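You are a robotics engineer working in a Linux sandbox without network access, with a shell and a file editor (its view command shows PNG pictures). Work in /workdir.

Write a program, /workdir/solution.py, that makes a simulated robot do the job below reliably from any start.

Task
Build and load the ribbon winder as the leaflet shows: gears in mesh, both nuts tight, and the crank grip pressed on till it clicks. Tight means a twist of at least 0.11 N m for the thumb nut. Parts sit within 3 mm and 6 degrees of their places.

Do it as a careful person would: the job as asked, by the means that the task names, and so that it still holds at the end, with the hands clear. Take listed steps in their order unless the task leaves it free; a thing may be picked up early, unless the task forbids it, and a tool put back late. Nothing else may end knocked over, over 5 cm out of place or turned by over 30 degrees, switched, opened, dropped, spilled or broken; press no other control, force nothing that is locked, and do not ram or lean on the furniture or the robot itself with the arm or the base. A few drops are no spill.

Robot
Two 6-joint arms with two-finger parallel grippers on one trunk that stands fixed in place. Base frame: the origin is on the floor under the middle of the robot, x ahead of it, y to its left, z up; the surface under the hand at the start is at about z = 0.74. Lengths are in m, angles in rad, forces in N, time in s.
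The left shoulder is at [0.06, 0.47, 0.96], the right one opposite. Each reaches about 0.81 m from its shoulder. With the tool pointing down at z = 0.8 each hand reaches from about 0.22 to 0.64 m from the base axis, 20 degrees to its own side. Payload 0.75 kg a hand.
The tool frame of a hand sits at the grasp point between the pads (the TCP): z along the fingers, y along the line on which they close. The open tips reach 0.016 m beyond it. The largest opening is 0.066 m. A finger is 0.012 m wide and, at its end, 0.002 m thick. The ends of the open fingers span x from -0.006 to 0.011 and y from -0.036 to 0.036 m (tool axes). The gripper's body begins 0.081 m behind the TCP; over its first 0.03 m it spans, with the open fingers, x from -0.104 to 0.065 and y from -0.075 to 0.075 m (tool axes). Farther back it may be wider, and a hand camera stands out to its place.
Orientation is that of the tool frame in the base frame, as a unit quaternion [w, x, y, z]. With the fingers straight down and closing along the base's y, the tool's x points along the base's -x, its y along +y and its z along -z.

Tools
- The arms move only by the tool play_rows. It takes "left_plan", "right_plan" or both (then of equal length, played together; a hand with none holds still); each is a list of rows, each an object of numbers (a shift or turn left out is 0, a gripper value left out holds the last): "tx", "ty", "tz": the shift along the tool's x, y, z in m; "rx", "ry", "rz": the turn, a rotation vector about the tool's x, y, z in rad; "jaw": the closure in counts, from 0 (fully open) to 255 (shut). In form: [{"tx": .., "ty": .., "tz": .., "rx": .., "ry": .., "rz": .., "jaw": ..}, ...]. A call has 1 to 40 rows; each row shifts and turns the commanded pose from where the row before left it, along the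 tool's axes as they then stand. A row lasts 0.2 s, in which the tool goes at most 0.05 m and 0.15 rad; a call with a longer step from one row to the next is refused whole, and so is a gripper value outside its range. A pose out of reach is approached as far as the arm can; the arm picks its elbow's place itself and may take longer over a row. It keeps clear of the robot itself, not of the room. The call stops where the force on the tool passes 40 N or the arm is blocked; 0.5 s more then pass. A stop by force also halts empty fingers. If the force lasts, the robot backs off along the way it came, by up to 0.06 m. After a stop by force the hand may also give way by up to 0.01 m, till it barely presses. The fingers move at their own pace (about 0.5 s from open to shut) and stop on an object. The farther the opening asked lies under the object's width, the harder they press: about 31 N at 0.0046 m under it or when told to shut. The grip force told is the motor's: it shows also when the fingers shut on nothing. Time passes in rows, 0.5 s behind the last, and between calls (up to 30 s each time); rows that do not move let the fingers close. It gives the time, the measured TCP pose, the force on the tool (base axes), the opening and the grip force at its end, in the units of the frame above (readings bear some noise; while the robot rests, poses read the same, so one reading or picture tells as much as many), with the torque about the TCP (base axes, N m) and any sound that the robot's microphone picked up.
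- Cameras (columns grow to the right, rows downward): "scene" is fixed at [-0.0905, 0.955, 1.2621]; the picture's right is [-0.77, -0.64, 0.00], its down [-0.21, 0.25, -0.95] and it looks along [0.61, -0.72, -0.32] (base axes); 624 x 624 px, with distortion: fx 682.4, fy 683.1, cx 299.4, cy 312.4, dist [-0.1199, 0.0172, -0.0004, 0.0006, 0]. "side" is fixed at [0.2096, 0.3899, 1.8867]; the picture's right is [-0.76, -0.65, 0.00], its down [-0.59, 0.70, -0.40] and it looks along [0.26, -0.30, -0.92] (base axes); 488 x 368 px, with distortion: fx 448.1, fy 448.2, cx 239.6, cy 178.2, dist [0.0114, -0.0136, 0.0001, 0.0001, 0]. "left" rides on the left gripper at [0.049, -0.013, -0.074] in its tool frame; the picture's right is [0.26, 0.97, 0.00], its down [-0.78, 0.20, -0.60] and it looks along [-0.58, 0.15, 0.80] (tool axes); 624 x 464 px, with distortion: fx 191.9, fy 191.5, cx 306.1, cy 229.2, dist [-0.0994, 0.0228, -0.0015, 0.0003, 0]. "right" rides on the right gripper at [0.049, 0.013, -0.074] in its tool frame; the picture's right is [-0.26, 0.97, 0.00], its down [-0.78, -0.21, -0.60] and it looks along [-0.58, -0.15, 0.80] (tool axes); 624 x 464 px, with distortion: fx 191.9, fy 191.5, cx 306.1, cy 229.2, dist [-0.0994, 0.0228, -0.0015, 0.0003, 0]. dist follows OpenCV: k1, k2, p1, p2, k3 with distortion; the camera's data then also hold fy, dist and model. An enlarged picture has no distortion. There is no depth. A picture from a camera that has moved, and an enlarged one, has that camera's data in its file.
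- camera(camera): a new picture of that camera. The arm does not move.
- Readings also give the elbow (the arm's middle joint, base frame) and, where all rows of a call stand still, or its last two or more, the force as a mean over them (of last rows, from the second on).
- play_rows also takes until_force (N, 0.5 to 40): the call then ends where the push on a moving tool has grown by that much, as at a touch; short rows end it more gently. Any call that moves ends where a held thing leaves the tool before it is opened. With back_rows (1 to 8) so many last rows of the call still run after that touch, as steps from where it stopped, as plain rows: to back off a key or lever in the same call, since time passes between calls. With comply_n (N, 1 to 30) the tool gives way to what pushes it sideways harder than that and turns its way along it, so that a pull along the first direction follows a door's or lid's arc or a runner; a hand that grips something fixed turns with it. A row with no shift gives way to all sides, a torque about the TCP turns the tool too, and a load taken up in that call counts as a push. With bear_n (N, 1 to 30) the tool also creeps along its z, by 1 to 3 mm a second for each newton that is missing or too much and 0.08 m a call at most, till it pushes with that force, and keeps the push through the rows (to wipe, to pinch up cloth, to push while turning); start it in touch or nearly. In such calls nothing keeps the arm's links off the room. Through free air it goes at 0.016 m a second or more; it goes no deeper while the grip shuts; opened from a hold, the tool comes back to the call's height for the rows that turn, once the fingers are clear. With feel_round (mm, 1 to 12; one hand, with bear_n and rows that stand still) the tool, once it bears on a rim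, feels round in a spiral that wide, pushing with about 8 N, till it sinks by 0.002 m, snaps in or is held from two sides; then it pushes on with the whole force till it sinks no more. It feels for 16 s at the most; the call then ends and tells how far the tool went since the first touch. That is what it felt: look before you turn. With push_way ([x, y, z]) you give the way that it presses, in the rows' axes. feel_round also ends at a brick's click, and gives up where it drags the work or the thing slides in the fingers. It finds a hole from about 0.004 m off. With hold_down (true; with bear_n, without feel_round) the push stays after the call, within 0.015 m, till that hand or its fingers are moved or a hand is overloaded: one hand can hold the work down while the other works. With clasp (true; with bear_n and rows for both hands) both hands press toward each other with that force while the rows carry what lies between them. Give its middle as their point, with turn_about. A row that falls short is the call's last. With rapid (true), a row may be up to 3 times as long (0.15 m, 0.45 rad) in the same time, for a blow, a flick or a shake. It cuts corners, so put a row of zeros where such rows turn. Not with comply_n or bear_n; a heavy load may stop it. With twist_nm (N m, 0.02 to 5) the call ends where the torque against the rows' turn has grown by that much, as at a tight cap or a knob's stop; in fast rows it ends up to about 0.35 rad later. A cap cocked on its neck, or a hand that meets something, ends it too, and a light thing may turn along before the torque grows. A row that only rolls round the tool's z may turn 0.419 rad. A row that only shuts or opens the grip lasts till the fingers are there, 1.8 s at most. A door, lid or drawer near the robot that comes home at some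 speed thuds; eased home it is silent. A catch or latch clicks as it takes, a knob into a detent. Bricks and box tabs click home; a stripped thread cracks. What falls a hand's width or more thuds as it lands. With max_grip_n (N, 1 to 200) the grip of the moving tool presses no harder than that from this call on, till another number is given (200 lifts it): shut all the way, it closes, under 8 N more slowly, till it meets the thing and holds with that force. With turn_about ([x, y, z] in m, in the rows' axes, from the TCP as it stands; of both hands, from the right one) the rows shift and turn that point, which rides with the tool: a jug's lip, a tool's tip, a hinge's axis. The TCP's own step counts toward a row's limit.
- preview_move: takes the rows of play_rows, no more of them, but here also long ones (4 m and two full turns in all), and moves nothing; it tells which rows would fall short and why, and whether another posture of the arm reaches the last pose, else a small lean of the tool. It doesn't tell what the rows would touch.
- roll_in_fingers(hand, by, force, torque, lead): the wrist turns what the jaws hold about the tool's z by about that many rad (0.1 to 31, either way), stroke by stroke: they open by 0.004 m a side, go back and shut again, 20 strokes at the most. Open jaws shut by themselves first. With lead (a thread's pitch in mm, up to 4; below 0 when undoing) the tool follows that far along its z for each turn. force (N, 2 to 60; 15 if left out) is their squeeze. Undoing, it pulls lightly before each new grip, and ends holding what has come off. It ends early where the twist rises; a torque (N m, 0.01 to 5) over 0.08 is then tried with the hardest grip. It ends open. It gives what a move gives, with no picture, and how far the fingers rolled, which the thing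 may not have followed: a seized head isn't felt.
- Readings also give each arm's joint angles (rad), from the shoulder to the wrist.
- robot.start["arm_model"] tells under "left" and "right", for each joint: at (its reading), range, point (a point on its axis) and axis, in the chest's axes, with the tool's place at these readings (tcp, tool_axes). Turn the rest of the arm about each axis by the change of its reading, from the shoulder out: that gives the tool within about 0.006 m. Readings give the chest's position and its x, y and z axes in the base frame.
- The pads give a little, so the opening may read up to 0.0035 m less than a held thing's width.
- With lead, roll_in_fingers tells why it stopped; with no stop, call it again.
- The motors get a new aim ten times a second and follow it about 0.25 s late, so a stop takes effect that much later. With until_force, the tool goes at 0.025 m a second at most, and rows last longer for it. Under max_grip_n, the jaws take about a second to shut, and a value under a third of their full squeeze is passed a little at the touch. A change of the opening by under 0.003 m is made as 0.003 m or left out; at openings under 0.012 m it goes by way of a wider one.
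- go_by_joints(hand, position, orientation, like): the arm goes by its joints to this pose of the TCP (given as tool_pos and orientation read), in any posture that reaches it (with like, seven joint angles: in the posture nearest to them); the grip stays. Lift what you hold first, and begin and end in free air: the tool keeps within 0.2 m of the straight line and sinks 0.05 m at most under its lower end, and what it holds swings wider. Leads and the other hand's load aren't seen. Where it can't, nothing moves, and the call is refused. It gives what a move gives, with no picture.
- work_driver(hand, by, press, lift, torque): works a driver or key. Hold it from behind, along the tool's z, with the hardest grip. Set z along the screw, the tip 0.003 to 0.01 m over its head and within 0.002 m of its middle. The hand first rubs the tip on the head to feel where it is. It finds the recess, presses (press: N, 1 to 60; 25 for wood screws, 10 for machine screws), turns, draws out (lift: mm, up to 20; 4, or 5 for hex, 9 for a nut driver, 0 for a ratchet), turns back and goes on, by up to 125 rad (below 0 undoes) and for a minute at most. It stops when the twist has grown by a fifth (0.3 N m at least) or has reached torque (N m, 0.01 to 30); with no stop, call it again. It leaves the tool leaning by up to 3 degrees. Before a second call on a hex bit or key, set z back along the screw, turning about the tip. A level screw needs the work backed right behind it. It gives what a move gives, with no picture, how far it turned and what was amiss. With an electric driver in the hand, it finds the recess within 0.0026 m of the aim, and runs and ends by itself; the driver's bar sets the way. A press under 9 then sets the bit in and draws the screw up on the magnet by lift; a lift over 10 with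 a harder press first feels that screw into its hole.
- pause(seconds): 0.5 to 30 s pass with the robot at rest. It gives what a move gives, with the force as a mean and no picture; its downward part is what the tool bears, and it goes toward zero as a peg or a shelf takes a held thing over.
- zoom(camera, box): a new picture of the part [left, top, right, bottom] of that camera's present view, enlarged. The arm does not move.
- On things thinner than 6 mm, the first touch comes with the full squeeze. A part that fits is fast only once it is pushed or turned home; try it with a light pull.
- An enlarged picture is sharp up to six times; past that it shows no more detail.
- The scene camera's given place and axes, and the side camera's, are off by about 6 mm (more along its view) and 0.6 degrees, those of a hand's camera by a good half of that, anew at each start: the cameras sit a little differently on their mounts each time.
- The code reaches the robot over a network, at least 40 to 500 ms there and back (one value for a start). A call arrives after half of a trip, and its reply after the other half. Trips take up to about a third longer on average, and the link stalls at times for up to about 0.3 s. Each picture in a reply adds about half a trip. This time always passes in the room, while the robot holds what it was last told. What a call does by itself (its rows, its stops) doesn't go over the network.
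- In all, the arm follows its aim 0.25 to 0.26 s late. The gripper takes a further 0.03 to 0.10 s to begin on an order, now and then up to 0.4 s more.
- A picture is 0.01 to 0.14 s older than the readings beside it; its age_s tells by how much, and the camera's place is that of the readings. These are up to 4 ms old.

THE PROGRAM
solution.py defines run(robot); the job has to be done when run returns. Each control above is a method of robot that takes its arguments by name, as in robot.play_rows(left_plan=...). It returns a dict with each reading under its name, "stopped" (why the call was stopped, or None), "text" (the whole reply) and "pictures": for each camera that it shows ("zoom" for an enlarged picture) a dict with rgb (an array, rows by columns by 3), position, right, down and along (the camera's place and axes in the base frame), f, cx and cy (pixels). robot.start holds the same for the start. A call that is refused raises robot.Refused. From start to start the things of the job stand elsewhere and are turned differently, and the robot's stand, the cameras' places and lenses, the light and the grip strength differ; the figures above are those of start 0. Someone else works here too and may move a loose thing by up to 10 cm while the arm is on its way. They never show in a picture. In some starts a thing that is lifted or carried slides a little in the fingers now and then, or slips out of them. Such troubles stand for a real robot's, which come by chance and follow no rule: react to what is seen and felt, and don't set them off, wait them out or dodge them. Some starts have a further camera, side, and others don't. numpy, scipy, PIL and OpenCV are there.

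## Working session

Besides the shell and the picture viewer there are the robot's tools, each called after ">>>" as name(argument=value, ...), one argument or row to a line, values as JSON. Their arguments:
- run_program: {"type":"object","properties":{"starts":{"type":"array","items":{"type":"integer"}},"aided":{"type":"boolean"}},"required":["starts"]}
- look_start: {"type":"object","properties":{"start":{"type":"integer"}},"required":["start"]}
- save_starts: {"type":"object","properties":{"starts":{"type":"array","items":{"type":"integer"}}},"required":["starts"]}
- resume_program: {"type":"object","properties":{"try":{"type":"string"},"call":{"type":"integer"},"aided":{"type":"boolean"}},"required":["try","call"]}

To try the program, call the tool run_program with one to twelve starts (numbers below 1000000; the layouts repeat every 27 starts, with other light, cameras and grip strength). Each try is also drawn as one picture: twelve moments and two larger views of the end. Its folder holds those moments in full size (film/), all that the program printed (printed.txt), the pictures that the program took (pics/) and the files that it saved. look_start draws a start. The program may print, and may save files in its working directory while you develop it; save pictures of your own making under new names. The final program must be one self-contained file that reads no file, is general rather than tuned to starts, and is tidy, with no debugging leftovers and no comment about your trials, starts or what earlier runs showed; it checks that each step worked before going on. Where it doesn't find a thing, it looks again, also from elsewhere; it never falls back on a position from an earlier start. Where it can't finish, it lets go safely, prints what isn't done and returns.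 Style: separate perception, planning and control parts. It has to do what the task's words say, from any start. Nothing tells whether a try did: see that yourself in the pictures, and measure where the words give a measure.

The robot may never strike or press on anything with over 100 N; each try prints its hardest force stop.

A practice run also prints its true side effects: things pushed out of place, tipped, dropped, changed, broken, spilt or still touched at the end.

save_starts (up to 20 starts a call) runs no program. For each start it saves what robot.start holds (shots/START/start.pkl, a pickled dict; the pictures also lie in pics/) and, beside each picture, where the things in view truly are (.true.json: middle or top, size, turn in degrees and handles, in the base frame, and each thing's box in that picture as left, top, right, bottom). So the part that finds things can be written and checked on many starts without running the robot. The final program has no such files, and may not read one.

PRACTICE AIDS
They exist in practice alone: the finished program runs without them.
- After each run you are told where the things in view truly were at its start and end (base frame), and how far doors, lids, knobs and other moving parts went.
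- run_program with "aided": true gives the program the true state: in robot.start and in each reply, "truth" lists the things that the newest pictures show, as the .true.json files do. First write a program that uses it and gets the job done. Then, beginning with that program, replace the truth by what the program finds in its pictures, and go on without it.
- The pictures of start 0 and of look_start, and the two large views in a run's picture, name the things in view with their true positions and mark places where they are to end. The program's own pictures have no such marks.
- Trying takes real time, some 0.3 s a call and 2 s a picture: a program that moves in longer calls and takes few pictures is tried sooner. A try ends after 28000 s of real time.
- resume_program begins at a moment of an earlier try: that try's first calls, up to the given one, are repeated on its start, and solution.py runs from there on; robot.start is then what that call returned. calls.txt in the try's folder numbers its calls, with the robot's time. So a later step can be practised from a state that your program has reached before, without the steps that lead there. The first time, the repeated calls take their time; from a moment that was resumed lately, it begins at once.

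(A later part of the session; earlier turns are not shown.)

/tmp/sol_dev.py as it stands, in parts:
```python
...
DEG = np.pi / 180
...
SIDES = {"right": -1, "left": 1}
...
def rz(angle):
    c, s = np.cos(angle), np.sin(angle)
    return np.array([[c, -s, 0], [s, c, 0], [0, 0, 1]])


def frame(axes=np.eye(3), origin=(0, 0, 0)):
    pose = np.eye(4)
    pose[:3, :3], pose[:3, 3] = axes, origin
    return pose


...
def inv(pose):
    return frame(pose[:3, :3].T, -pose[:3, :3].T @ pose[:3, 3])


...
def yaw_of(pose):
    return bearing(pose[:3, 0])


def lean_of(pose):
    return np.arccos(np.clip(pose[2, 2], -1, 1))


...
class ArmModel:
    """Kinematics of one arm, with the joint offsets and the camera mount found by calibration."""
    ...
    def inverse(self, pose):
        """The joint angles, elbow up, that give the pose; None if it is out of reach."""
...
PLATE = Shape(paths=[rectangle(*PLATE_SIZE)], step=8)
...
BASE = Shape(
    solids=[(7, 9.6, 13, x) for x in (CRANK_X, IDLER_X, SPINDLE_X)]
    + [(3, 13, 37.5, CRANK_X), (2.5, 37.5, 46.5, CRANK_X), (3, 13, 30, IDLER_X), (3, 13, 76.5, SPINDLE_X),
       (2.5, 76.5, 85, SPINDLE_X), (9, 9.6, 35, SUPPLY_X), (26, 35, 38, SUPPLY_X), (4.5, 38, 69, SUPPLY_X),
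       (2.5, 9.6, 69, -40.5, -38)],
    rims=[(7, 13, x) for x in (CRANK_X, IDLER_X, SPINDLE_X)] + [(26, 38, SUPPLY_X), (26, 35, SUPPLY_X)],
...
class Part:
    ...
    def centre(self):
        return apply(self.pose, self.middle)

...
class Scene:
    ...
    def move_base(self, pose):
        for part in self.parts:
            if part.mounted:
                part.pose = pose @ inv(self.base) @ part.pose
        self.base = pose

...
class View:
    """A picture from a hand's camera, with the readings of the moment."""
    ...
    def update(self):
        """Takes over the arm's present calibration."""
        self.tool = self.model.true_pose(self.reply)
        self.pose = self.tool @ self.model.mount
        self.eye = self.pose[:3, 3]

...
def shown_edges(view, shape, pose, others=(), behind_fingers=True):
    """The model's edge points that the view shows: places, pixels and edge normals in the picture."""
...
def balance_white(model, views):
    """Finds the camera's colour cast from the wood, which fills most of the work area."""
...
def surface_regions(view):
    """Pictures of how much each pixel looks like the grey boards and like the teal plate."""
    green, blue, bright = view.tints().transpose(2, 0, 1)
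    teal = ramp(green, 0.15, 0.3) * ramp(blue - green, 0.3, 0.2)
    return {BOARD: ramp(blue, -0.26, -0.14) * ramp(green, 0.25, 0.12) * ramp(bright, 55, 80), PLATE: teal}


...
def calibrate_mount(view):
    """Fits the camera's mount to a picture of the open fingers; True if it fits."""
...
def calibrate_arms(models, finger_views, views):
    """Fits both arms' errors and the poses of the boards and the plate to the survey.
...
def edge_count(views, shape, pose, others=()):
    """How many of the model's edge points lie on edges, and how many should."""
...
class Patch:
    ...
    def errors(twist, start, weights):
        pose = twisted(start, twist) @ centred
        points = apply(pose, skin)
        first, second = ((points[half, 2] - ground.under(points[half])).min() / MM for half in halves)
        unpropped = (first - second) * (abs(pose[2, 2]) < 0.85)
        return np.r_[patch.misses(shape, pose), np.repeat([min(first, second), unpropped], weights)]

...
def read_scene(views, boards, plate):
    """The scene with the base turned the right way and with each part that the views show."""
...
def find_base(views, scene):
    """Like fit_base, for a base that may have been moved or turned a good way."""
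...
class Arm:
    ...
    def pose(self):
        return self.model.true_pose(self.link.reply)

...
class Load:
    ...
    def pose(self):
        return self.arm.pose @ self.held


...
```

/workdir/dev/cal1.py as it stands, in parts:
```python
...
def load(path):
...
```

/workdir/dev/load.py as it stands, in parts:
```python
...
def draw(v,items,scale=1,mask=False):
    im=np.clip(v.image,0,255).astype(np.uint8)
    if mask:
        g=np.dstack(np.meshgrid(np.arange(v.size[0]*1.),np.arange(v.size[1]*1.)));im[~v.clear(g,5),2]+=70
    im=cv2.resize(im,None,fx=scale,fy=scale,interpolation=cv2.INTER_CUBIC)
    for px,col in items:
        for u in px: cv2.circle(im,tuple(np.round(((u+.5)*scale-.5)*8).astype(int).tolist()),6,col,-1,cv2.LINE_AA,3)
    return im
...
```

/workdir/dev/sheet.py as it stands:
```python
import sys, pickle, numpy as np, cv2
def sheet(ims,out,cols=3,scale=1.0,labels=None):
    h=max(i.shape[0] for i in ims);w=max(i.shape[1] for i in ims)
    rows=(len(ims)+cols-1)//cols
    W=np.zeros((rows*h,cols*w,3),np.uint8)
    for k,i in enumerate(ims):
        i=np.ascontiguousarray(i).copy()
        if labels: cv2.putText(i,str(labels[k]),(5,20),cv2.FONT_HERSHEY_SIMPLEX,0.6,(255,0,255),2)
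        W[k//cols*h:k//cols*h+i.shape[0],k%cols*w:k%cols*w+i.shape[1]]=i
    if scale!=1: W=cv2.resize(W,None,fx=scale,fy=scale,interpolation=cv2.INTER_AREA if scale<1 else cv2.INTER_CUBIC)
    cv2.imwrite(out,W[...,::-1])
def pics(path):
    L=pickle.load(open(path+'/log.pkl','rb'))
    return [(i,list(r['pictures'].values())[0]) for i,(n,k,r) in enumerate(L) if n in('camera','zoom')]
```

View /tmp/b.png

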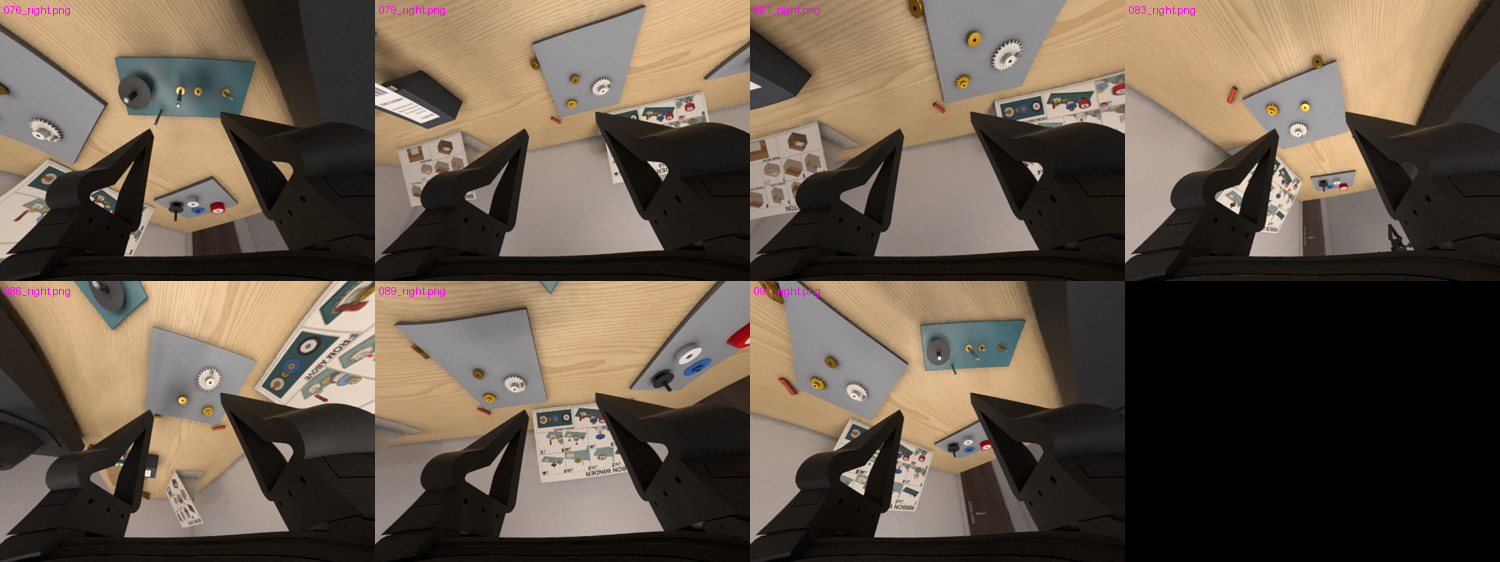

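View /tmp/a.png

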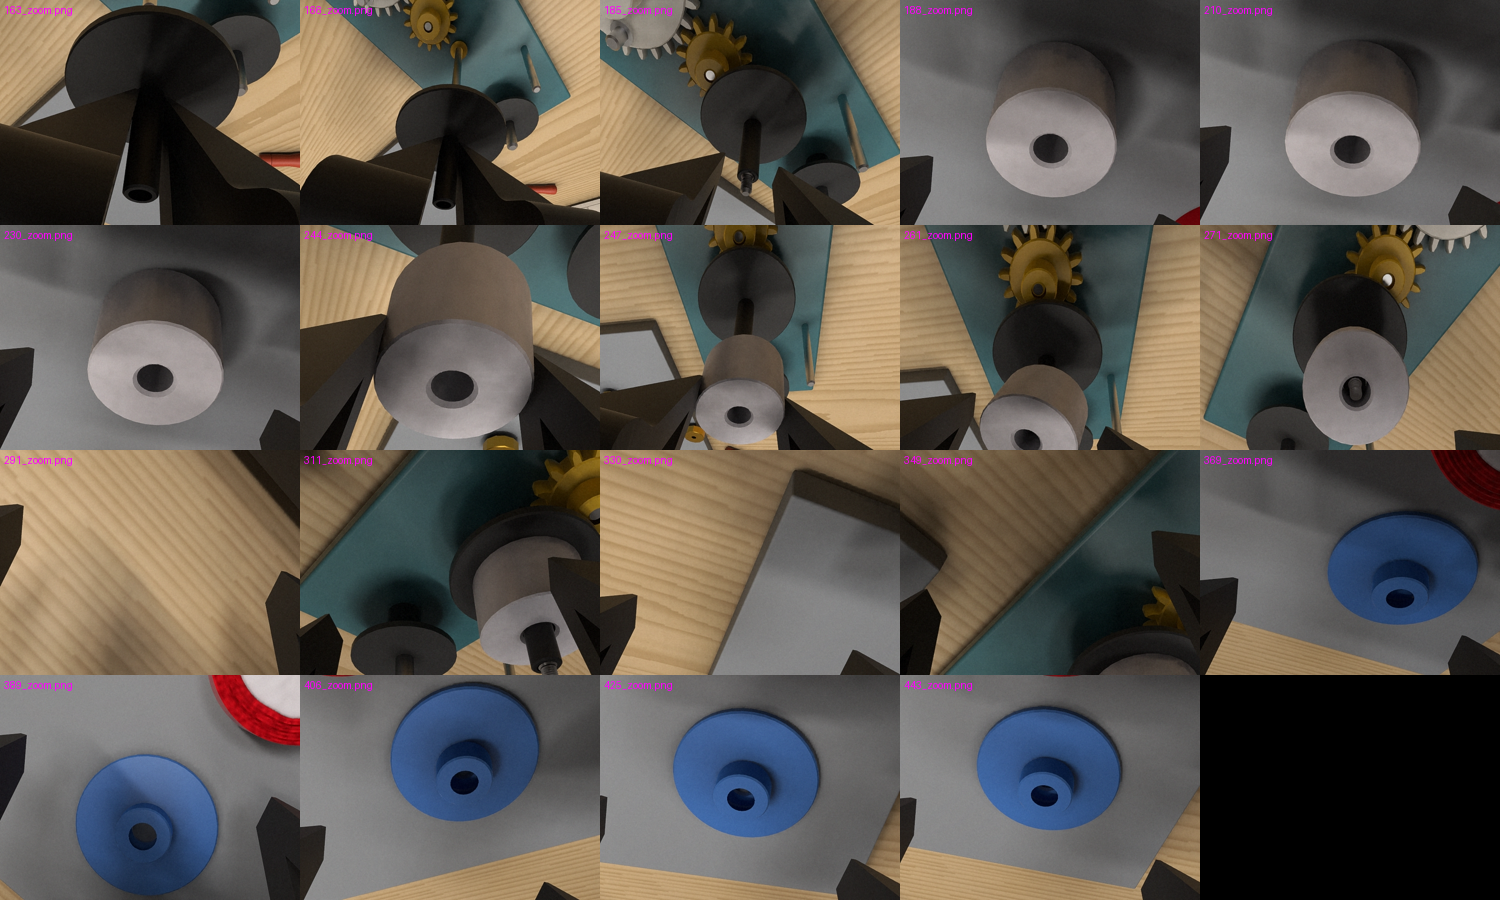

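```bash
cd /workdir && grep -n "zoom" runs/056_start220/calls.txt | sed -n '14,22p' | tr '\n' ' '; sed -n '168,262p' runs/056_start220/calls.txt | awk '{printf "%s:%s:%s ",$1,$2,substr($4,1,1)}'; echo; grep -h -A3 "take empty core" runs/05[27]_*/notes.txt runs/04[568]_*/notes.txt | grep -E "take|gap" | cut -c1-110 | paste - - | cut -c1-170; cat dev/load.py; cat src/35_calib.py
```

```text
155:155 317.5 s zoom 158:158 325.4 s zoom 177:177 369.5 s zoom 195:195 412.9 s zoom 208:208 440.2 s zoom 211:211 446.6 s zoom 224:224 470.6 s zoom 233:233 490.9 s zoom 252:252 535.9 s zoom 168:345.6:p 169:346.6:p 170:350.5:p 171:354.1:p 172:358.5:p 173:358.7:c 174:364.5:p 175:365.6:p 176:369.3:p 177:369.5:z 178:373.1:p 179:375.9:p 180:377.3:p 181:378.8:p 182:380.4:p 183:381.9:p 184:384.2:p 185:385.9:p 186:388.6:p 187:389.7:p 188:393.6:p 189:397.1:p 190:401.5:p 191:401.6:c 192:407.9:p 193:409.0:p 194:412.7:p 195:412.9:z 196:416.7:p 197:419.4:p 198:420.9:p 199:422.4:p 200:423.8:p 201:425.3:p 202:427.5:p 203:429.0:p 204:430.5:p 205:432.5:p 206:434.7:p 207:440.1:p 208:440.2:z 209:441.3:c 210:446.4:p 211:446.6:z 212:449.6:p 213:451.1:p 214:453.0:p 215:454.4:p 216:456.5:p 217:458.6:p 218:460.7:p 219:463.2:p 220:465.3:p 221:467.2:p 222:468.2:p 223:470.5:p 224:470.6:z 225:471.2:c 226:475.1:p 227:477.6:p 228:482.6:p 229:486.9:p 230:487.1:c 231:489.3:p 232:490.8:p 233:490.9:z 234:491.6:c 235:496.4:p 236:496.6:c 237:500.1:p 238:500.3:c 239:502.7:p 240:502.9:c 241:507.1:p 242:507.2:c 243:513.2:p 244:513.4:c 245:517.1:p 246:517.3:c 247:520.2:p 248:520.4:c 249:531.8:p 250:532.6:p 251:535.7:p 252:535.9:z 253:540.9:p 254:541.1:c 255:544.8:p 256:545.0:c 257:547.3:p 258:547.5:c 259:551.6:p 260:551.8:c 261:557.8:p 262:557.9:c 
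251 take empty core (0.1 -0.0 0.1|0.6 0.7 -0.1) 0.0406 0.0566 <582.1 256.9 781.3 y156 l159.8>	253 gap 0.0378
185 take empty core (-0.2 0.0 0.1|-0.0 0.0 -3.2) 0.0406 0.0566 <489.2 242.8 782.4 y180 l159.9>	187 gap 0.0365
166 take empty core (0.2 0.3 0.1|-1.0 1.0 -2.0) 0.0406 0.0566 <535.4 238.7 782.3 y156 l170.4>	168 gap 0.0367
169 take empty core (-0.0 0.1 0.1|0.1 0.1 -2.0) 0.0406 0.0566 <499.6 238.0 785.2 y156 l169.8>	171 gap 0.0377
169 take empty core (0.0 -0.3 -0.0|0.8 -0.4 -0.2) 0.0406 0.0566 <496.7 241.2 783.0 y132 l169.9>	171 gap 0.0381
177 take empty core (-0.1 -0.3 0.2|0.7 0.4 0.1) 0.0406 0.0566 <532.8 236.7 783.6 y156 l160.0>	179 gap 0.0363
180 take empty core (0.0 -0.1 0.1|0.3 0.1 0.1) 0.0406 0.0566 <487.9 238.9 782.6 y156 l169.8>	182 gap 0.0361
174 take empty core (0.2 0.2 -0.2|0.7 0.3 -2.1) 0.0406 0.0566 <493.6 246.3 783.5 y133 l159.9>	176 gap 0.0378
167 take empty core (-0.1 -0.1 -0.2|1.1 -0.4 0.6) 0.0406 0.0566 <530.7 238.2 784.8 y156 l169.7>	169 gap 0.0385
164 take empty core (-0.0 0.1 0.1|-0.2 -0.9 0.0) 0.0406 0.0566 <584.7 256.3 782.5 y156 l169.9>	166 gap 0.0353
190 take empty core (0.1 -0.1 -0.3|-0.9 1.1 -0.3) 0.0406 0.0566 <488.4 243.7 781.5 y180 l160.1>	193 gap 0.0347
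163 take empty core (0.2 0.1 0.2|0.3 0.2 -2.5) 0.0406 0.0566 <534.6 239.6 782.8 y156 l169.7>	165 gap 0.0354
185 take empty core (-0.1 0.1 -0.0|-0.7 0.5 -0.8) 0.0406 0.0566 <584.1 256.3 781.6 y156 l169.8>	187 gap 0.0371
176 take empty core (0.2 -0.1 -0.1|-0.5 0.5 0.6) 0.0406 0.0566 <488.6 243.5 782.0 y180 l160.1>	178 gap 0.0345
172 take empty core (0.2 -0.1 0.1|0.3 0.8 0.3) 0.0406 0.0566 <491.6 265.2 784.3 y156 l169.8>	174 gap 0.0348
165 take empty core (0.2 0.1 -0.1|-0.5 0.9 0.8) 0.0406 0.0566 <498.3 233.6 783.0 y156 l169.7>	167 gap 0.0345
245 take empty core (-0.0 0.0 -0.1|0.4 -0.1 0.3) 0.0406 0.0566 <533.9 239.9 783.5 y156 l169.8>	248 gap 0.0363
205 take empty core (-0.1 0.2 -0.2|-0.6 -0.0 -0.7) 0.0406 0.0566 <545.0 142.5 783.2 y144 l159.8>	207 gap 0.0385
161 take empty core (-0.1 -0.3 -0.2|0.8 -1.2 0.5) 0.0406 0.0566 <495.6 142.3 781.2 y108 l149.7>	164 gap 0.035
173 take empty core (0.0 0.0 0.0|0.6 0.7 0.9) 0.0406 0.0566 <494.9 201.8 783.1 y156 l159.9>	176 gap 0.0345
175 take empty core (-0.1 -0.0 -0.1|-0.2 0.3 0.6) 0.0406 0.0566 <498.2 235.3 784.5 y156 l169.8>	178 gap 0.0369
183 take empty core (0.1 -0.0 -0.0|0.5 0.4 -0.5) 0.0406 0.0566 <494.4 245.4 784.2 y132 l159.8>	185 gap 0.0345
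import sys,glob,pickle,time; sys.path.insert(0,'/workdir/dev')
from sheet import sheet
def source(upto=99): return ''.join(open(f).read() for f in sorted(glob.glob('/workdir/src/*.py')) if int(f.split('/')[-1][:2])<=upto)
open('/tmp/sol_dev.py','w').write(source()); sys.path.insert(0,'/tmp')
import sol_dev; sol_dev.note=lambda *a:None
from sol_dev import *
np.set_printoptions(suppress=True,linewidth=190,precision=2)
def load_survey(path):
    L=pickle.load(open(path+'/log.pkl','rb'));S=L[0][2];M={h:ArmModel(h,S) for h in SIDES};V=[];F={};th={};last=S
    for n,a,r in L:
        if n=='note' and a[0] in('cal','found'): break
        if r and 'time_s' in r: last=r
        if r and 'truth' in r: 
            c={}
            for t in r['truth']: c.setdefault(t['name'],[]).append(t)
            for k in c:
                if len(c[k])>=len(th.get(k,[])): th[k]=c[k]
        if n=='camera': V.append(View(r['pictures'][a['camera']],M[a['camera']],last))
        if n=='zoom' and a['camera'] not in F: F[a['camera']]=View(r['pictures']['zoom'],M[a['camera']],last)
    return M,V,F,th
def draw(v,items,scale=1,mask=False):
    im=np.clip(v.image,0,255).astype(np.uint8)
    if mask:
        g=np.dstack(np.meshgrid(np.arange(v.size[0]*1.),np.arange(v.size[1]*1.)));im[~v.clear(g,5),2]+=70
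    im=cv2.resize(im,None,fx=scale,fy=scale,interpolation=cv2.INTER_CUBIC)
    for px,col in items:
        for u in px: cv2.circle(im,tuple(np.round(((u+.5)*scale-.5)*8).astype(int).tolist()),6,col,-1,cv2.LINE_AA,3)
    return im
def calib(p):
    M,V,F,th=load_survey(p);ok=[calibrate_mount(F[h]) for h in M]
    for v in V: v.update()
    for h in M: balance_white(M[h],[v for v in V if v.model is M[h]])
    return M,V,F,th,calibrate_arms(list(M.values()),list(F.values()),V),ok
def plot(series,w=760,h=160):
    im=np.full((h,w,3),255,np.uint8);lo=min(np.min(s) for s in series)-1;hi=max(np.max(s) for s in series)+1
    for g in np.arange(np.ceil(lo/10)*10,hi,10): y=int((hi-g)/(hi-lo)*h);cv2.line(im,(0,y),(w,y),(220,220,220));cv2.putText(im,'%d'%g,(0,y),0,.35,(0,0,0))
    for s,c in zip(series,((0,0,255),(255,0,0),(0,160,0))):
        P=np.c_[np.linspace(20,w-5,len(s)),(hi-np.array(s))/(hi-lo)*h].astype(np.int32);cv2.polylines(im,[P],False,c,1,cv2.LINE_AA)
        for p in P: cv2.circle(im,tuple(p.tolist()),2,c,-1)
    return im
def load_views(path):
    "all views of a run with the logged calibration; each has .tag (last note) and .i"
    L=[l for l in pickle.load(open(path+'/log.pkl','rb')) if l[0]!='note' or isinstance(l[1][0],str)];S=L[0][2];M={h:ArmModel(h,S) for h in SIDES};last=S;V=[];tag=None;poses=None
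    for n,a,r in L:
        if n=='note' and a[0]=='cal':
            poses=a[2]
            for h in M: M[h].errors,M[h].tint=a[1][h]
    for i,(n,a,r) in enumerate(L):
        if n=='note': tag=a
        elif 'time_s' in r: last=r
        if n in('camera','zoom') and a['camera'] in M:
            v=View(list(r['pictures'].values())[0],M[a['camera']],last);v.tag=tag;v.i=i;v.kind=n;V.append(v)
    return M,V,poses,L
def n0(L): return next((a[1] for n,a,r in L if n=='note' and a[0]=='n0'),0)

# ======================================================================================
# Perception: calibration of the arms on the fingers, the two boards and the base plate
# ======================================================================================

TABLE_GUESS = 0.74
WORK_AREA = ((0.2, 0.76), (-0.58, 0.52))
WOOD_TINT = np.array([-0.15, -0.41])
ERROR_SPREAD = np.r_[np.array([1, 1, 1, 3, 3, 5]) * DEG, [0.35 * DEG] * 3, np.array([4, 3, 6]) * MM]
READING_SPREAD = np.r_[[0.05 * DEG] * 3, [0.25 * MM] * 3]


def balance_white(model, views):
    """Finds the camera's colour cast from the wood, which fills most of the work area."""
    grid = ground_grid(TABLE_GUESS, 0.01, ((0.24, 0.42), (-0.5, 0.5)))
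    model.tint = np.zeros(2)
    wood = np.vstack([view.sample(view.project(grid), view.tints())[view.sees(grid)] for view in views])
    unclipped = wood[:, 2] <= max(245, np.percentile(wood[:, 2], 20))
    model.tint = np.median(wood[unclipped, :2], 0) - WOOD_TINT


def surface_regions(view):
    """Pictures of how much each pixel looks like the grey boards and like the teal plate."""
    green, blue, bright = view.tints().transpose(2, 0, 1)
    teal = ramp(green, 0.15, 0.3) * ramp(blue - green, 0.3, 0.2)
    return {BOARD: ramp(blue, -0.26, -0.14) * ramp(green, 0.25, 0.12) * ramp(bright, 55, 80), PLATE: teal}


def finger_outline(gap):
    paths = []
    for sign in (1, -1):
        tip, near, far = (finger_ridges(back, gap, sign) / MM for back in (0, 0.022, 0.03))
        trim = np.array([0.6, 0, 0])
        paths += [path[::sign] for path in ([near[2], tip[2]], [tip[1] - trim, tip[0] + trim], [tip[0], far[0]])]
    return Shape(paths=paths, step=1.0)


def mount_rows(view, point):
    """The twist about the point that the camera gets from each error of its mount."""
    axes = view.tool[:3, :3]
    return np.block([[axes, np.zeros((3, 3))], [np.cross(axes.T, point - view.eye).T, axes]])


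def finger_equations(view, reach):
    """Normal equations for the camera's mount, from the outline of the open fingers."""
    bright = view.image.max(2)
    _, labels = cv2.connectedComponents((bright > 0.6 * np.median(bright[:40])).astype(np.uint8), connectivity=4)
    fingers = (labels != 1 + np.bincount(labels[:40].ravel())[1:].argmax()).astype(np.float32)
    matches = match_edges(view, finger_outline(view.gap), view.tool, reach, region=fingers, behind_fingers=False)
    matrix, vector = matches.normal_equations(max(0.4, reach / 4))
    rows = -mount_rows(view, view.tool[:3, 3])
    return rows.T @ matrix @ rows, rows.T @ vector, matches.support(1.0) / len(matches.misses)


def calibrate_mount(view):
    """Fits the camera's mount to a picture of the open fingers; True if it fits."""
    prior = np.diag(ERROR_SPREAD[6:] ** -2)
    for reach in (60, 50, 40, 25, 15, 8, 5, 3, 3, 3):
        matrix, vector, share = finger_equations(view, reach)
        view.model.errors[6:] += np.linalg.solve(matrix + prior, vector - prior @ view.model.errors[6:])
        view.update()
    return share > 0.7


def guess_slab(views, regions, shape, size, yaws, side=0):
    """The rough pose of a board or of the plate, from where the views show its colour."""
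    step = 0.005
    grid = ground_grid(TABLE_GUESS + size[2] * MM, step, WORK_AREA)
    votes, total = np.zeros((2,) + grid.shape[:2])
    for view, region in zip(views, regions):
        weight = view.sees(grid) / norm(grid - view.eye) ** 3
        votes += weight * view.sample(view.project(grid), region[shape])
        total += weight
    evidence = ((2 * votes - total) / (total + 1e-6)).astype(np.float32)
    offsets = ground_grid(0, step, ((-0.2, 0.2 + step / 2),) * 2)
    best = []
    for yaw in yaws:
        inside = np.all(abs(offsets @ rz(yaw))[..., :2] < np.array(size[:2]) * MM / 2, -1)
        score = cv2.filter2D(evidence, -1, inside.astype(np.float32), borderType=cv2.BORDER_CONSTANT) / inside.sum()
        score[grid[..., 1] * side < 0] = -1
        best.append((score.max(), yaw, *grid.reshape(-1, 3)[score.argmax(), :2]))
    _, yaw, x, y = max(best)
    return frame(rz(yaw), (x, y, TABLE_GUESS))


def loosened(matrix, vector, spread):
    """Normal equations of a twist that is itself uncertain by the spread."""
    gain = np.linalg.inv(np.eye(6) + matrix * spread ** 2)
    return gain @ matrix, gain @ vector


def calibrate_arms(models, finger_views, views):
    """Fits both arms' errors and the poses of the boards and the plate to the survey.

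    Gives these poses (gear board, spool board, plate), each with its origin on the table.
    """
    regions = [surface_regions(view) for view in views]
    shapes = (BOARD, BOARD, PLATE)
    poses = [guess_slab(views, regions, BOARD, BOARD_SIZE, np.arange(-24, 25, 4) * DEG, side) for side in (-1, 1)]
    poses.append(guess_slab(views, regions, PLATE, PLATE_SIZE, np.arange(0, 180, 6) * DEG))
    first = {model: 12 * index for index, model in enumerate(models)}
    spread = np.r_[ERROR_SPREAD, ERROR_SPREAD, [0.5, 0.1, 0.1] * 3, 0.01]
    for reach in (30, 30, 25, 20, 15, 10, 7, 5, 3, 3, 2, 2):
        matrix = np.diag(spread ** -2.0)
        vector = -matrix @ np.r_[models[0].errors, models[1].errors, np.zeros(9), poses[0][2, 3] - TABLE_GUESS]
        for view in finger_views:
            part = slice(first[view.model] + 6, first[view.model] + 12)
            own_matrix, own_vector, _ = finger_equations(view, 3)
            matrix[part, part] += own_matrix
            vector[part] += own_vector
        found = dict.fromkeys(models, 0)
        for (view, region), (index, pose) in itertools.product(zip(views, regions), enumerate(poses)):
            matches = match_edges(view, shapes[index], pose, reach, region=region[shapes[index]])
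            found[view.model] += matches.support(0.7)
            model, origin = view.model, pose[:3, 3]
            rows = np.zeros((6, 34))
            rows[:, first[model]:first[model] + 12] = -np.c_[
                model.screws(model.read_joints(view.reply) + model.offsets, origin), mount_rows(view, origin)]
            rows[[2, 3, 4, 5], [24 + 3 * index, 25 + 3 * index, 26 + 3 * index, 33]] = 1
            own_matrix, own_vector = loosened(*matches.normal_equations(max(0.4, reach / 4)), READING_SPREAD)
            matrix += rows.T @ own_matrix @ rows
            vector += rows.T @ own_vector
        change = np.linalg.solve(matrix, vector)
        for model in models:
            model.errors += change[first[model]:first[model] + 12]
        poses = [twisted(pose, np.r_[0, 0, change[24 + 3 * index:27 + 3 * index], change[33]])
                 for index, pose in enumerate(poses)]
        for view in finger_views + views:
            view.update()
    if min(found.values()) < 200:
        raise Trouble("the arms could not be calibrated on the boards")
    return poses
```

```bash
cd /workdir && cat > dev/replay.py <<'E'
# views of a run without a log, rebuilt from its pictures
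from load import *
import json
from PIL import Image
def rebuilt(run,start,gaps={}):
    S=pickle.load(open('runs/'+start+'/log.pkl','rb'))[0][2];M={h:ArmModel(h,S) for h in SIDES};V={}
    for f in sorted(glob.glob('runs/'+run+'/pics/*.json')):
        n,kind=f.split('/')[-1][:-5].split('_');n=int(n)
        if n==0 or kind not in('left','right','zoom'): continue
        p=json.load(open(f));p['rgb']=np.array(Image.open(f[:-4]+'png').convert('RGB'))
        cam=frame(Rotation.from_matrix(np.transpose([p[k] for k in('right','down','along')])).as_matrix(),p['position'])
        def make(h):
            T=cam@inv(M[h].given_mount);q=M[h].inverse(T)
            if q is None: return None
            x,y,z,w=Rotation.from_matrix(T[:3,:3]).as_quat()
            return View(p,M[h],{h+'_orientation':[w,x,y,z],h+'_tool_pos':T[:3,3],h+'_finger_gap':gaps.get(n,.066),h+'_joint angles':np.insert(q*M[h].signs,2,0)})
        V[n]=make(kind) if kind!='zoom' else {h:make(h) for h in SIDES}
    return M,V
def surveyed(M,V):
    ks=sorted(V);F=[V[ks[0]]['right'],V[ks[7]]['left']];tours=[[V[k] for k in ks[1:7]],[V[k] for k in ks[8:14]]]
    for f,t in zip(F,tours):
        print(calibrate_mount(f))
        for v in t: v.update()
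        balance_white(f.model,t)
    views=tours[0]+tours[1];poses=calibrate_arms(list(M.values()),F,views)
    for v in V.values():
        for w in (v.values() if isinstance(v,dict) else [v]):
            if w: w.update()
    return read_scene(views,poses[:2],poses[2])
E
cat > dev/t15.py <<'E'
from replay import *
M,V=rebuilt('056_start226','057_start226',{44:.024});sc=surveyed(M,V)
print([m.errors.round(3) for m in M.values()],sc.table,sc.base[:3,3],yaw_of(sc.base)/DEG,[(p.name,None if p.pose is None else p.centre.round(3)) for p in sc.parts])
sc.move_base(frame(rz(112*DEG),(.298,-.045,sc.table)))
ims=[]
for n in (76,91,94):
    v=V[n];pose,sh=find_base([v],sc);print(n,sh,pose[:3,3],yaw_of(pose)/DEG,lean_of(pose)/DEG,edge_count([v],BASE,pose))
    ims.append(draw(v,[(shown_edges(v,BASE,pose)[1],(255,0,255))],1.5))
    ims.append(cv2.resize(np.uint8(np.dstack([surface_regions(v)[PLATE]*255]*3)),None,fx=1.5,fy=1.5))
cv2.imwrite('/tmp/a.png',np.vstack([np.hstack(ims[:2]),np.hstack(ims[2:4])])[...,::-1])
E
python dev/t15.py; grep base runs/057_start226/notes.txt | head -8
cat > solution.py <<'E'
def run(robot):
    r=robot.start
    print({k:r[k] for k in r if 'gap' in k or 'gripper' in k})
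    def jaws(g,f):
        r=robot.play_rows(left_plan=[{'jaw':round(255*(1-g/.066))}],max_grip_n=f);print(g,f,r['left_finger_gap'],r['left_gripper_force'])
        r=robot.pause(seconds=1);print('   later',r['left_finger_gap'],r['left_gripper_force'])
    for g,f in ((.056,200),(0,2),(.056,200),(0,1),(.056,200),(.0365,2),(.056,200),(.0365,200),(.056,200),(.035,2),(.056,200),(0,2),(.037,2)): jaws(g,f)
E
```

```text
True
True
[array([ 0.01,  0.01, -0.  , -0.04, -0.02, -0.03,  0.  , -0.01, -0.  ,  0.01, -0.  , -0.  ]), array([-0.  ,  0.  , -0.  ,  0.  , -0.01, -0.04,  0.  ,  0.  , -0.01,  0.  , -0.  , -0.  ])] 0.7384334873138705 [0.55 0.01 0.74] 107.49988287205942 [('large gear', array([ 0.58, -0.21,  0.76])), ('small gear', array([ 0.62, -0.31,  0.76])), ('geared spindle', array([0.62, 0.23, 0.78])), ('empty core', array([0.54, 0.24, 0.77])), ('top flange', array([0.59, 0.34, 0.76])), ('spindle nut', array([ 0.53, -0.29,  0.76])), ('crank nut', array([ 0.47, -0.38,  0.75])), ('crank grip', array([ 0.71, -0.39,  0.74])), ('supply roll', array([0.51, 0.35, 0.76]))]
76 0.6146981045116805 [ 0.3  -0.05  0.74] 133.9424252239662 0.5976167957324913 (np.float64(233.5852797144386), 370)
91 0.6853814240545779 [ 0.3  -0.05  0.74] 134.0606763947626 0.14772319518073557 (np.float64(279.63562101426777), 398)
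94 0.6149672541308416 [ 0.3  -0.05  0.74] 133.92314910148707 0.5355673715184376 (np.float64(234.9174910779815), 372)
33 base 0.65 <547.6 12.3 738.9 y108 l0.4> (-0.1 0.4 0.0|-1.2 -0.8 0.3)
58 base 0.7 <300.6 -42.9 741.0 y126 l0.3>
76 base 0.72 <300.9 -41.4 741.4 y125 l0.3> (0.0 -0.0 -0.1|0.3 1.6 0.4)
78 base 0.81 <301.3 -41.2 740.3 y126 l0.5> (-0.1 0.2 0.2|0.4 0.2 -1.1)
91 base 0.85 <301.7 -41.4 740.7 y126 l0.5> (0.0 -0.0 -0.0|0.4 -0.2 0.4)
107 base 0.7 <301.8 -41.5 741.4 y125 l0.2> (0.0 -0.2 -0.2|0.0 -0.2 0.7)
109 base 0.82 <301.7 -41.2 740.3 y126 l0.2> (-0.1 -0.0 0.2|-0.1 0.3 -1.1)
117 base 0.71 <301.8 -41.6 740.3 y125 l0.2> (-0.1 -0.1 -0.0|0.1 -0.3 -0.0)
```

View /tmp/a.png

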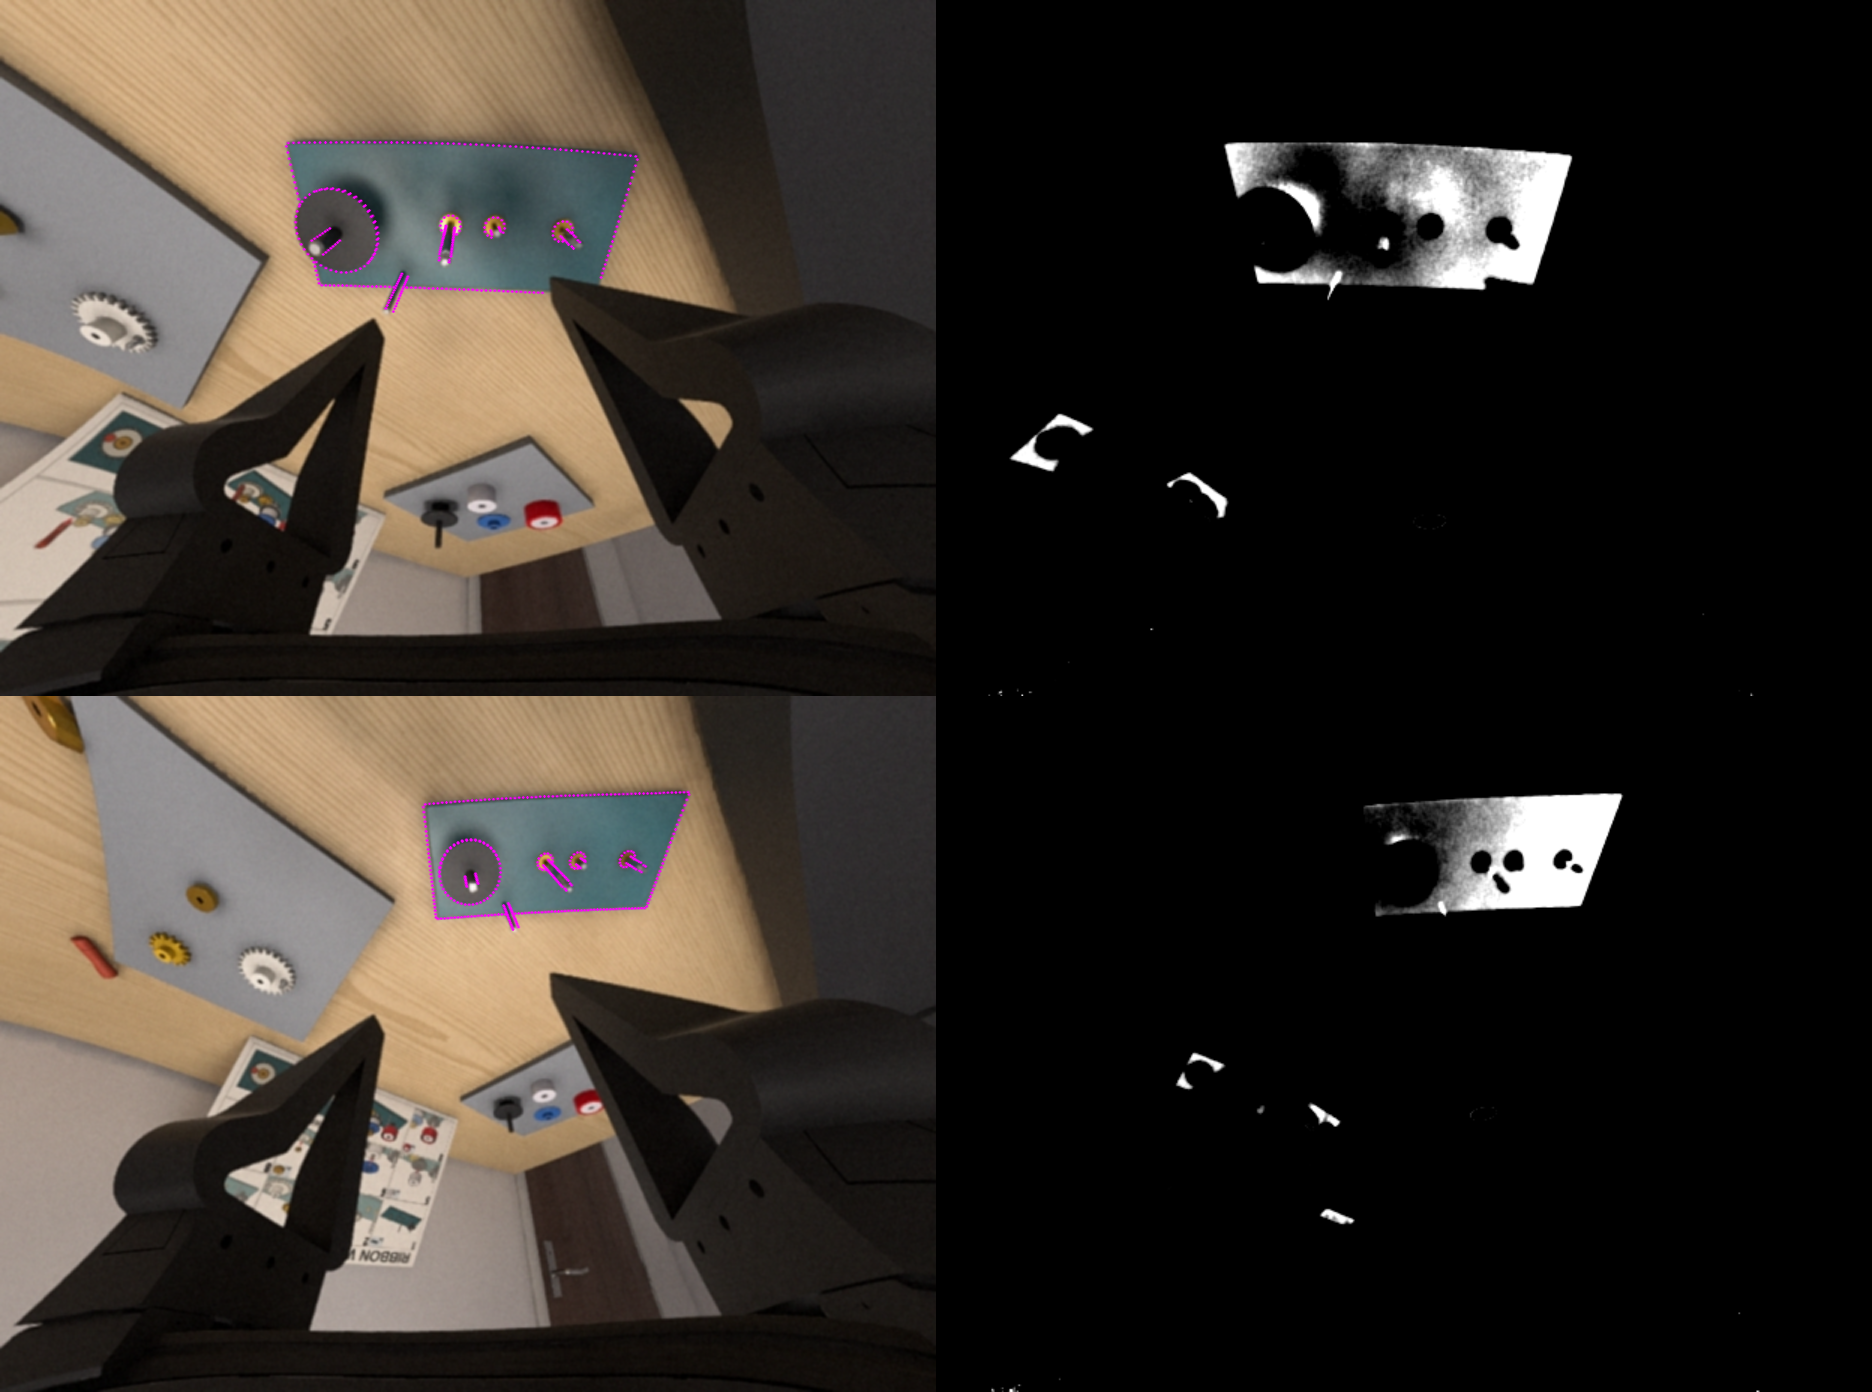

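>>> resume_program(
  try="056_start220",
  call=167,
)

```text
start 220: the program ran to its end; ended at 383 s after 26 calls; force stops 0; side effects: winder core is still touched; picture: runs/060_start220/film.png
truly, at the start (base frame, m): winder base middle [0.527, 0.068, 0.783], turned 170.0 degrees; large gear middle [0.611, -0.187, 0.766], turned -90.0 degrees; small gear middle [0.556, -0.274, 0.763], turned 94.0 degrees; geared spindle middle [0.568, 0.232, 0.785], turned 149.0 degrees; empty core middle [0.495, 0.24, 0.766], turned -90.0 degrees; top flange middle [0.62, 0.345, 0.76], turned -90.0 degrees; supply roll middle [0.54, 0.338, 0.766], turned 12.0 degrees; thumb nut middle [0.554, -0.12, 0.76], turned -55.0 degrees; thumb nut middle [0.492, -0.192, 0.76], turned 151.0 degrees; crank grip middle [0.637, -0.075, 0.747], turned 152.0 degrees; shipping label middle [0.415, -0.7, 0.815], turned -90.0 degrees; label feeder middle [0.441, -0.7, 0.777], turned -90.0 degrees; hair clip box middle [0.31, -0.655, 0.756], turned -90.0 degrees; satin petal box middle [0.21, -0.655, 0.755], turned -91.0 degrees; brown carton left wall middle [0.32, -0.89, 0.748], turned to 2.0 degrees (shut 90.0, open 0.0); brown carton left top flap middle [0.405, -0.89, 0.748], turned to 0.0 degrees (shut 90.0, open 0.0)
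truly, at the end (base frame, m): winder base middle [0.39, -0.037, 0.783], turned -179.0 degrees; large gear middle [0.318, -0.038, 0.765], turned -64.0 degrees; small gear middle [0.366, -0.037, 0.762], turned 93.0 degrees; geared spindle middle [0.397, -0.037, 0.784], turned 120.0 degrees; empty core middle [0.497, 0.239, 0.766], turned -90.0 degrees; top flange middle [0.62, 0.345, 0.76], turned -90.0 degrees; supply roll middle [0.54, 0.338, 0.766], turned 12.0 degrees; thumb nut middle [0.554, -0.12, 0.76], turned -55.0 degrees; thumb nut middle [0.492, -0.192, 0.76], turned 151.0 degrees; crank grip middle [0.637, -0.075, 0.747], turned 152.0 degrees; spool board middle [0.555, 0.29, 0.747], turned -90.0 degrees; hair clip box middle [0.31, -0.655, 0.756], turned -90.0 degrees; shipping label middle [0.415, -0.7, 0.815], turned -90.0 degrees; satin petal box middle [0.21, -0.655, 0.755], turned -91.0 degrees; label feeder middle [0.441, -0.7, 0.777], turned -90.0 degrees; winder leaflet middle [0.819, 0.02, 0.873], turned -88.0 degrees
truly, parts that move: brown carton left wall turns from 90 (shut) to 0 (open) degrees: 2 at the start, 2 to 2 on the way, 2 at the end; brown carton left top flap turns from 90 (shut) to 0 (open) degrees: 0 at the start, 0 to 0 on the way, 0 at the end
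{'left_finger_gap': 0.0566, 'left_gripper_force': 0.1, 'right_finger_gap': 0.032, 'right_gripper_force': 0.0}
0.056 200 0.0566 0.1
   later 0.0566 0.0
0 2 0.0331 0.2
   later 0.0312 4.4
0.056 200 0.0562 0.0
   later 0.0562 0.1
0 1 0.0374 0.5
   later 0.0374 1.1
0.056 200 0.0558 0.1
   later 0.0558 0.0
0.0365 2 0.0371 1.3
   later 0.0367 1.2
0.056 200 0.0558 0.0
   later 0.0558 0.0
0.0365 200 0.0343 2.6
   later 0.0363 0.0
0.056 200 0.0554 0.0
   later 0.0554 0.0
0.035 2 0.0374 2.1
   later 0.0355 2.6
0.056 200 0.0562 0.0
   later 0.0562 0.0
0 2 0.0339 2.8
   later 0.0335 3.0
0.037 2 0.0371 2.1
   later 0.0371 1.3
```

```bash
cd /workdir && ls src dev runs | tail -120 && wc -l src/*
```

```text
010_start1
011_start1
012_start1
013_start1
014_start1
015_start1
016_start1
017_start1
018_start1
019_start1
020_start1
021_start1
022_start1
023_start1
024_start1
025_start1
026_start1
027_start1
028_start1
029_start1
030_start1
031_start1
032_start1
033_start1
034_start0
034_start1
035_start2
035_start3
035_start4
035_start5
035_start6
035_start7
036_start2
036_start6
037_start2
037_start6
038_start10
038_start16
038_start2
038_start4
038_start6
038_start7
039_start11
039_start12
039_start8
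039_start9
040_start12
041_start12
041_start13
041_start14
041_start15
042_start1
042_start17
042_start18
042_start19
043_start12
044_start12
044_start19
045_start110
045_start112
045_start114
045_start115
045_start118
045_start120
046_start121
046_start123
046_start142
047_start20
047_start21
047_start22
047_start23
047_start24
047_start25
047_start26
048_start26
049_start26
050_start25
051_start25
052_start29
052_start31
052_start37
052_start43
052_start47
052_start49
052_start52
052_start53
053_start53
054_start26
055_start53
056_start215
056_start216
056_start217
056_start218
056_start219
056_start220
056_start221
056_start222
056_start223
056_start224
056_start225
056_start226
057_start217
057_start218
057_start220
057_start226
058_start218
059_start218
060_start220

src:
00_head.py
10_arm.py
20_shapes.py
25_scene.py
30_view.py
35_calib.py
40_fit.py
50_plan.py
60_control.py
70_job.py
   121 src/00_head.py
   134 src/10_arm.py
   237 src/20_shapes.py
   120 src/25_scene.py
   156 src/30_view.py
   133 src/35_calib.py
   369 src/40_fit.py
   375 src/50_plan.py
   222 src/60_control.py
   573 src/70_job.py
  2440 total
```

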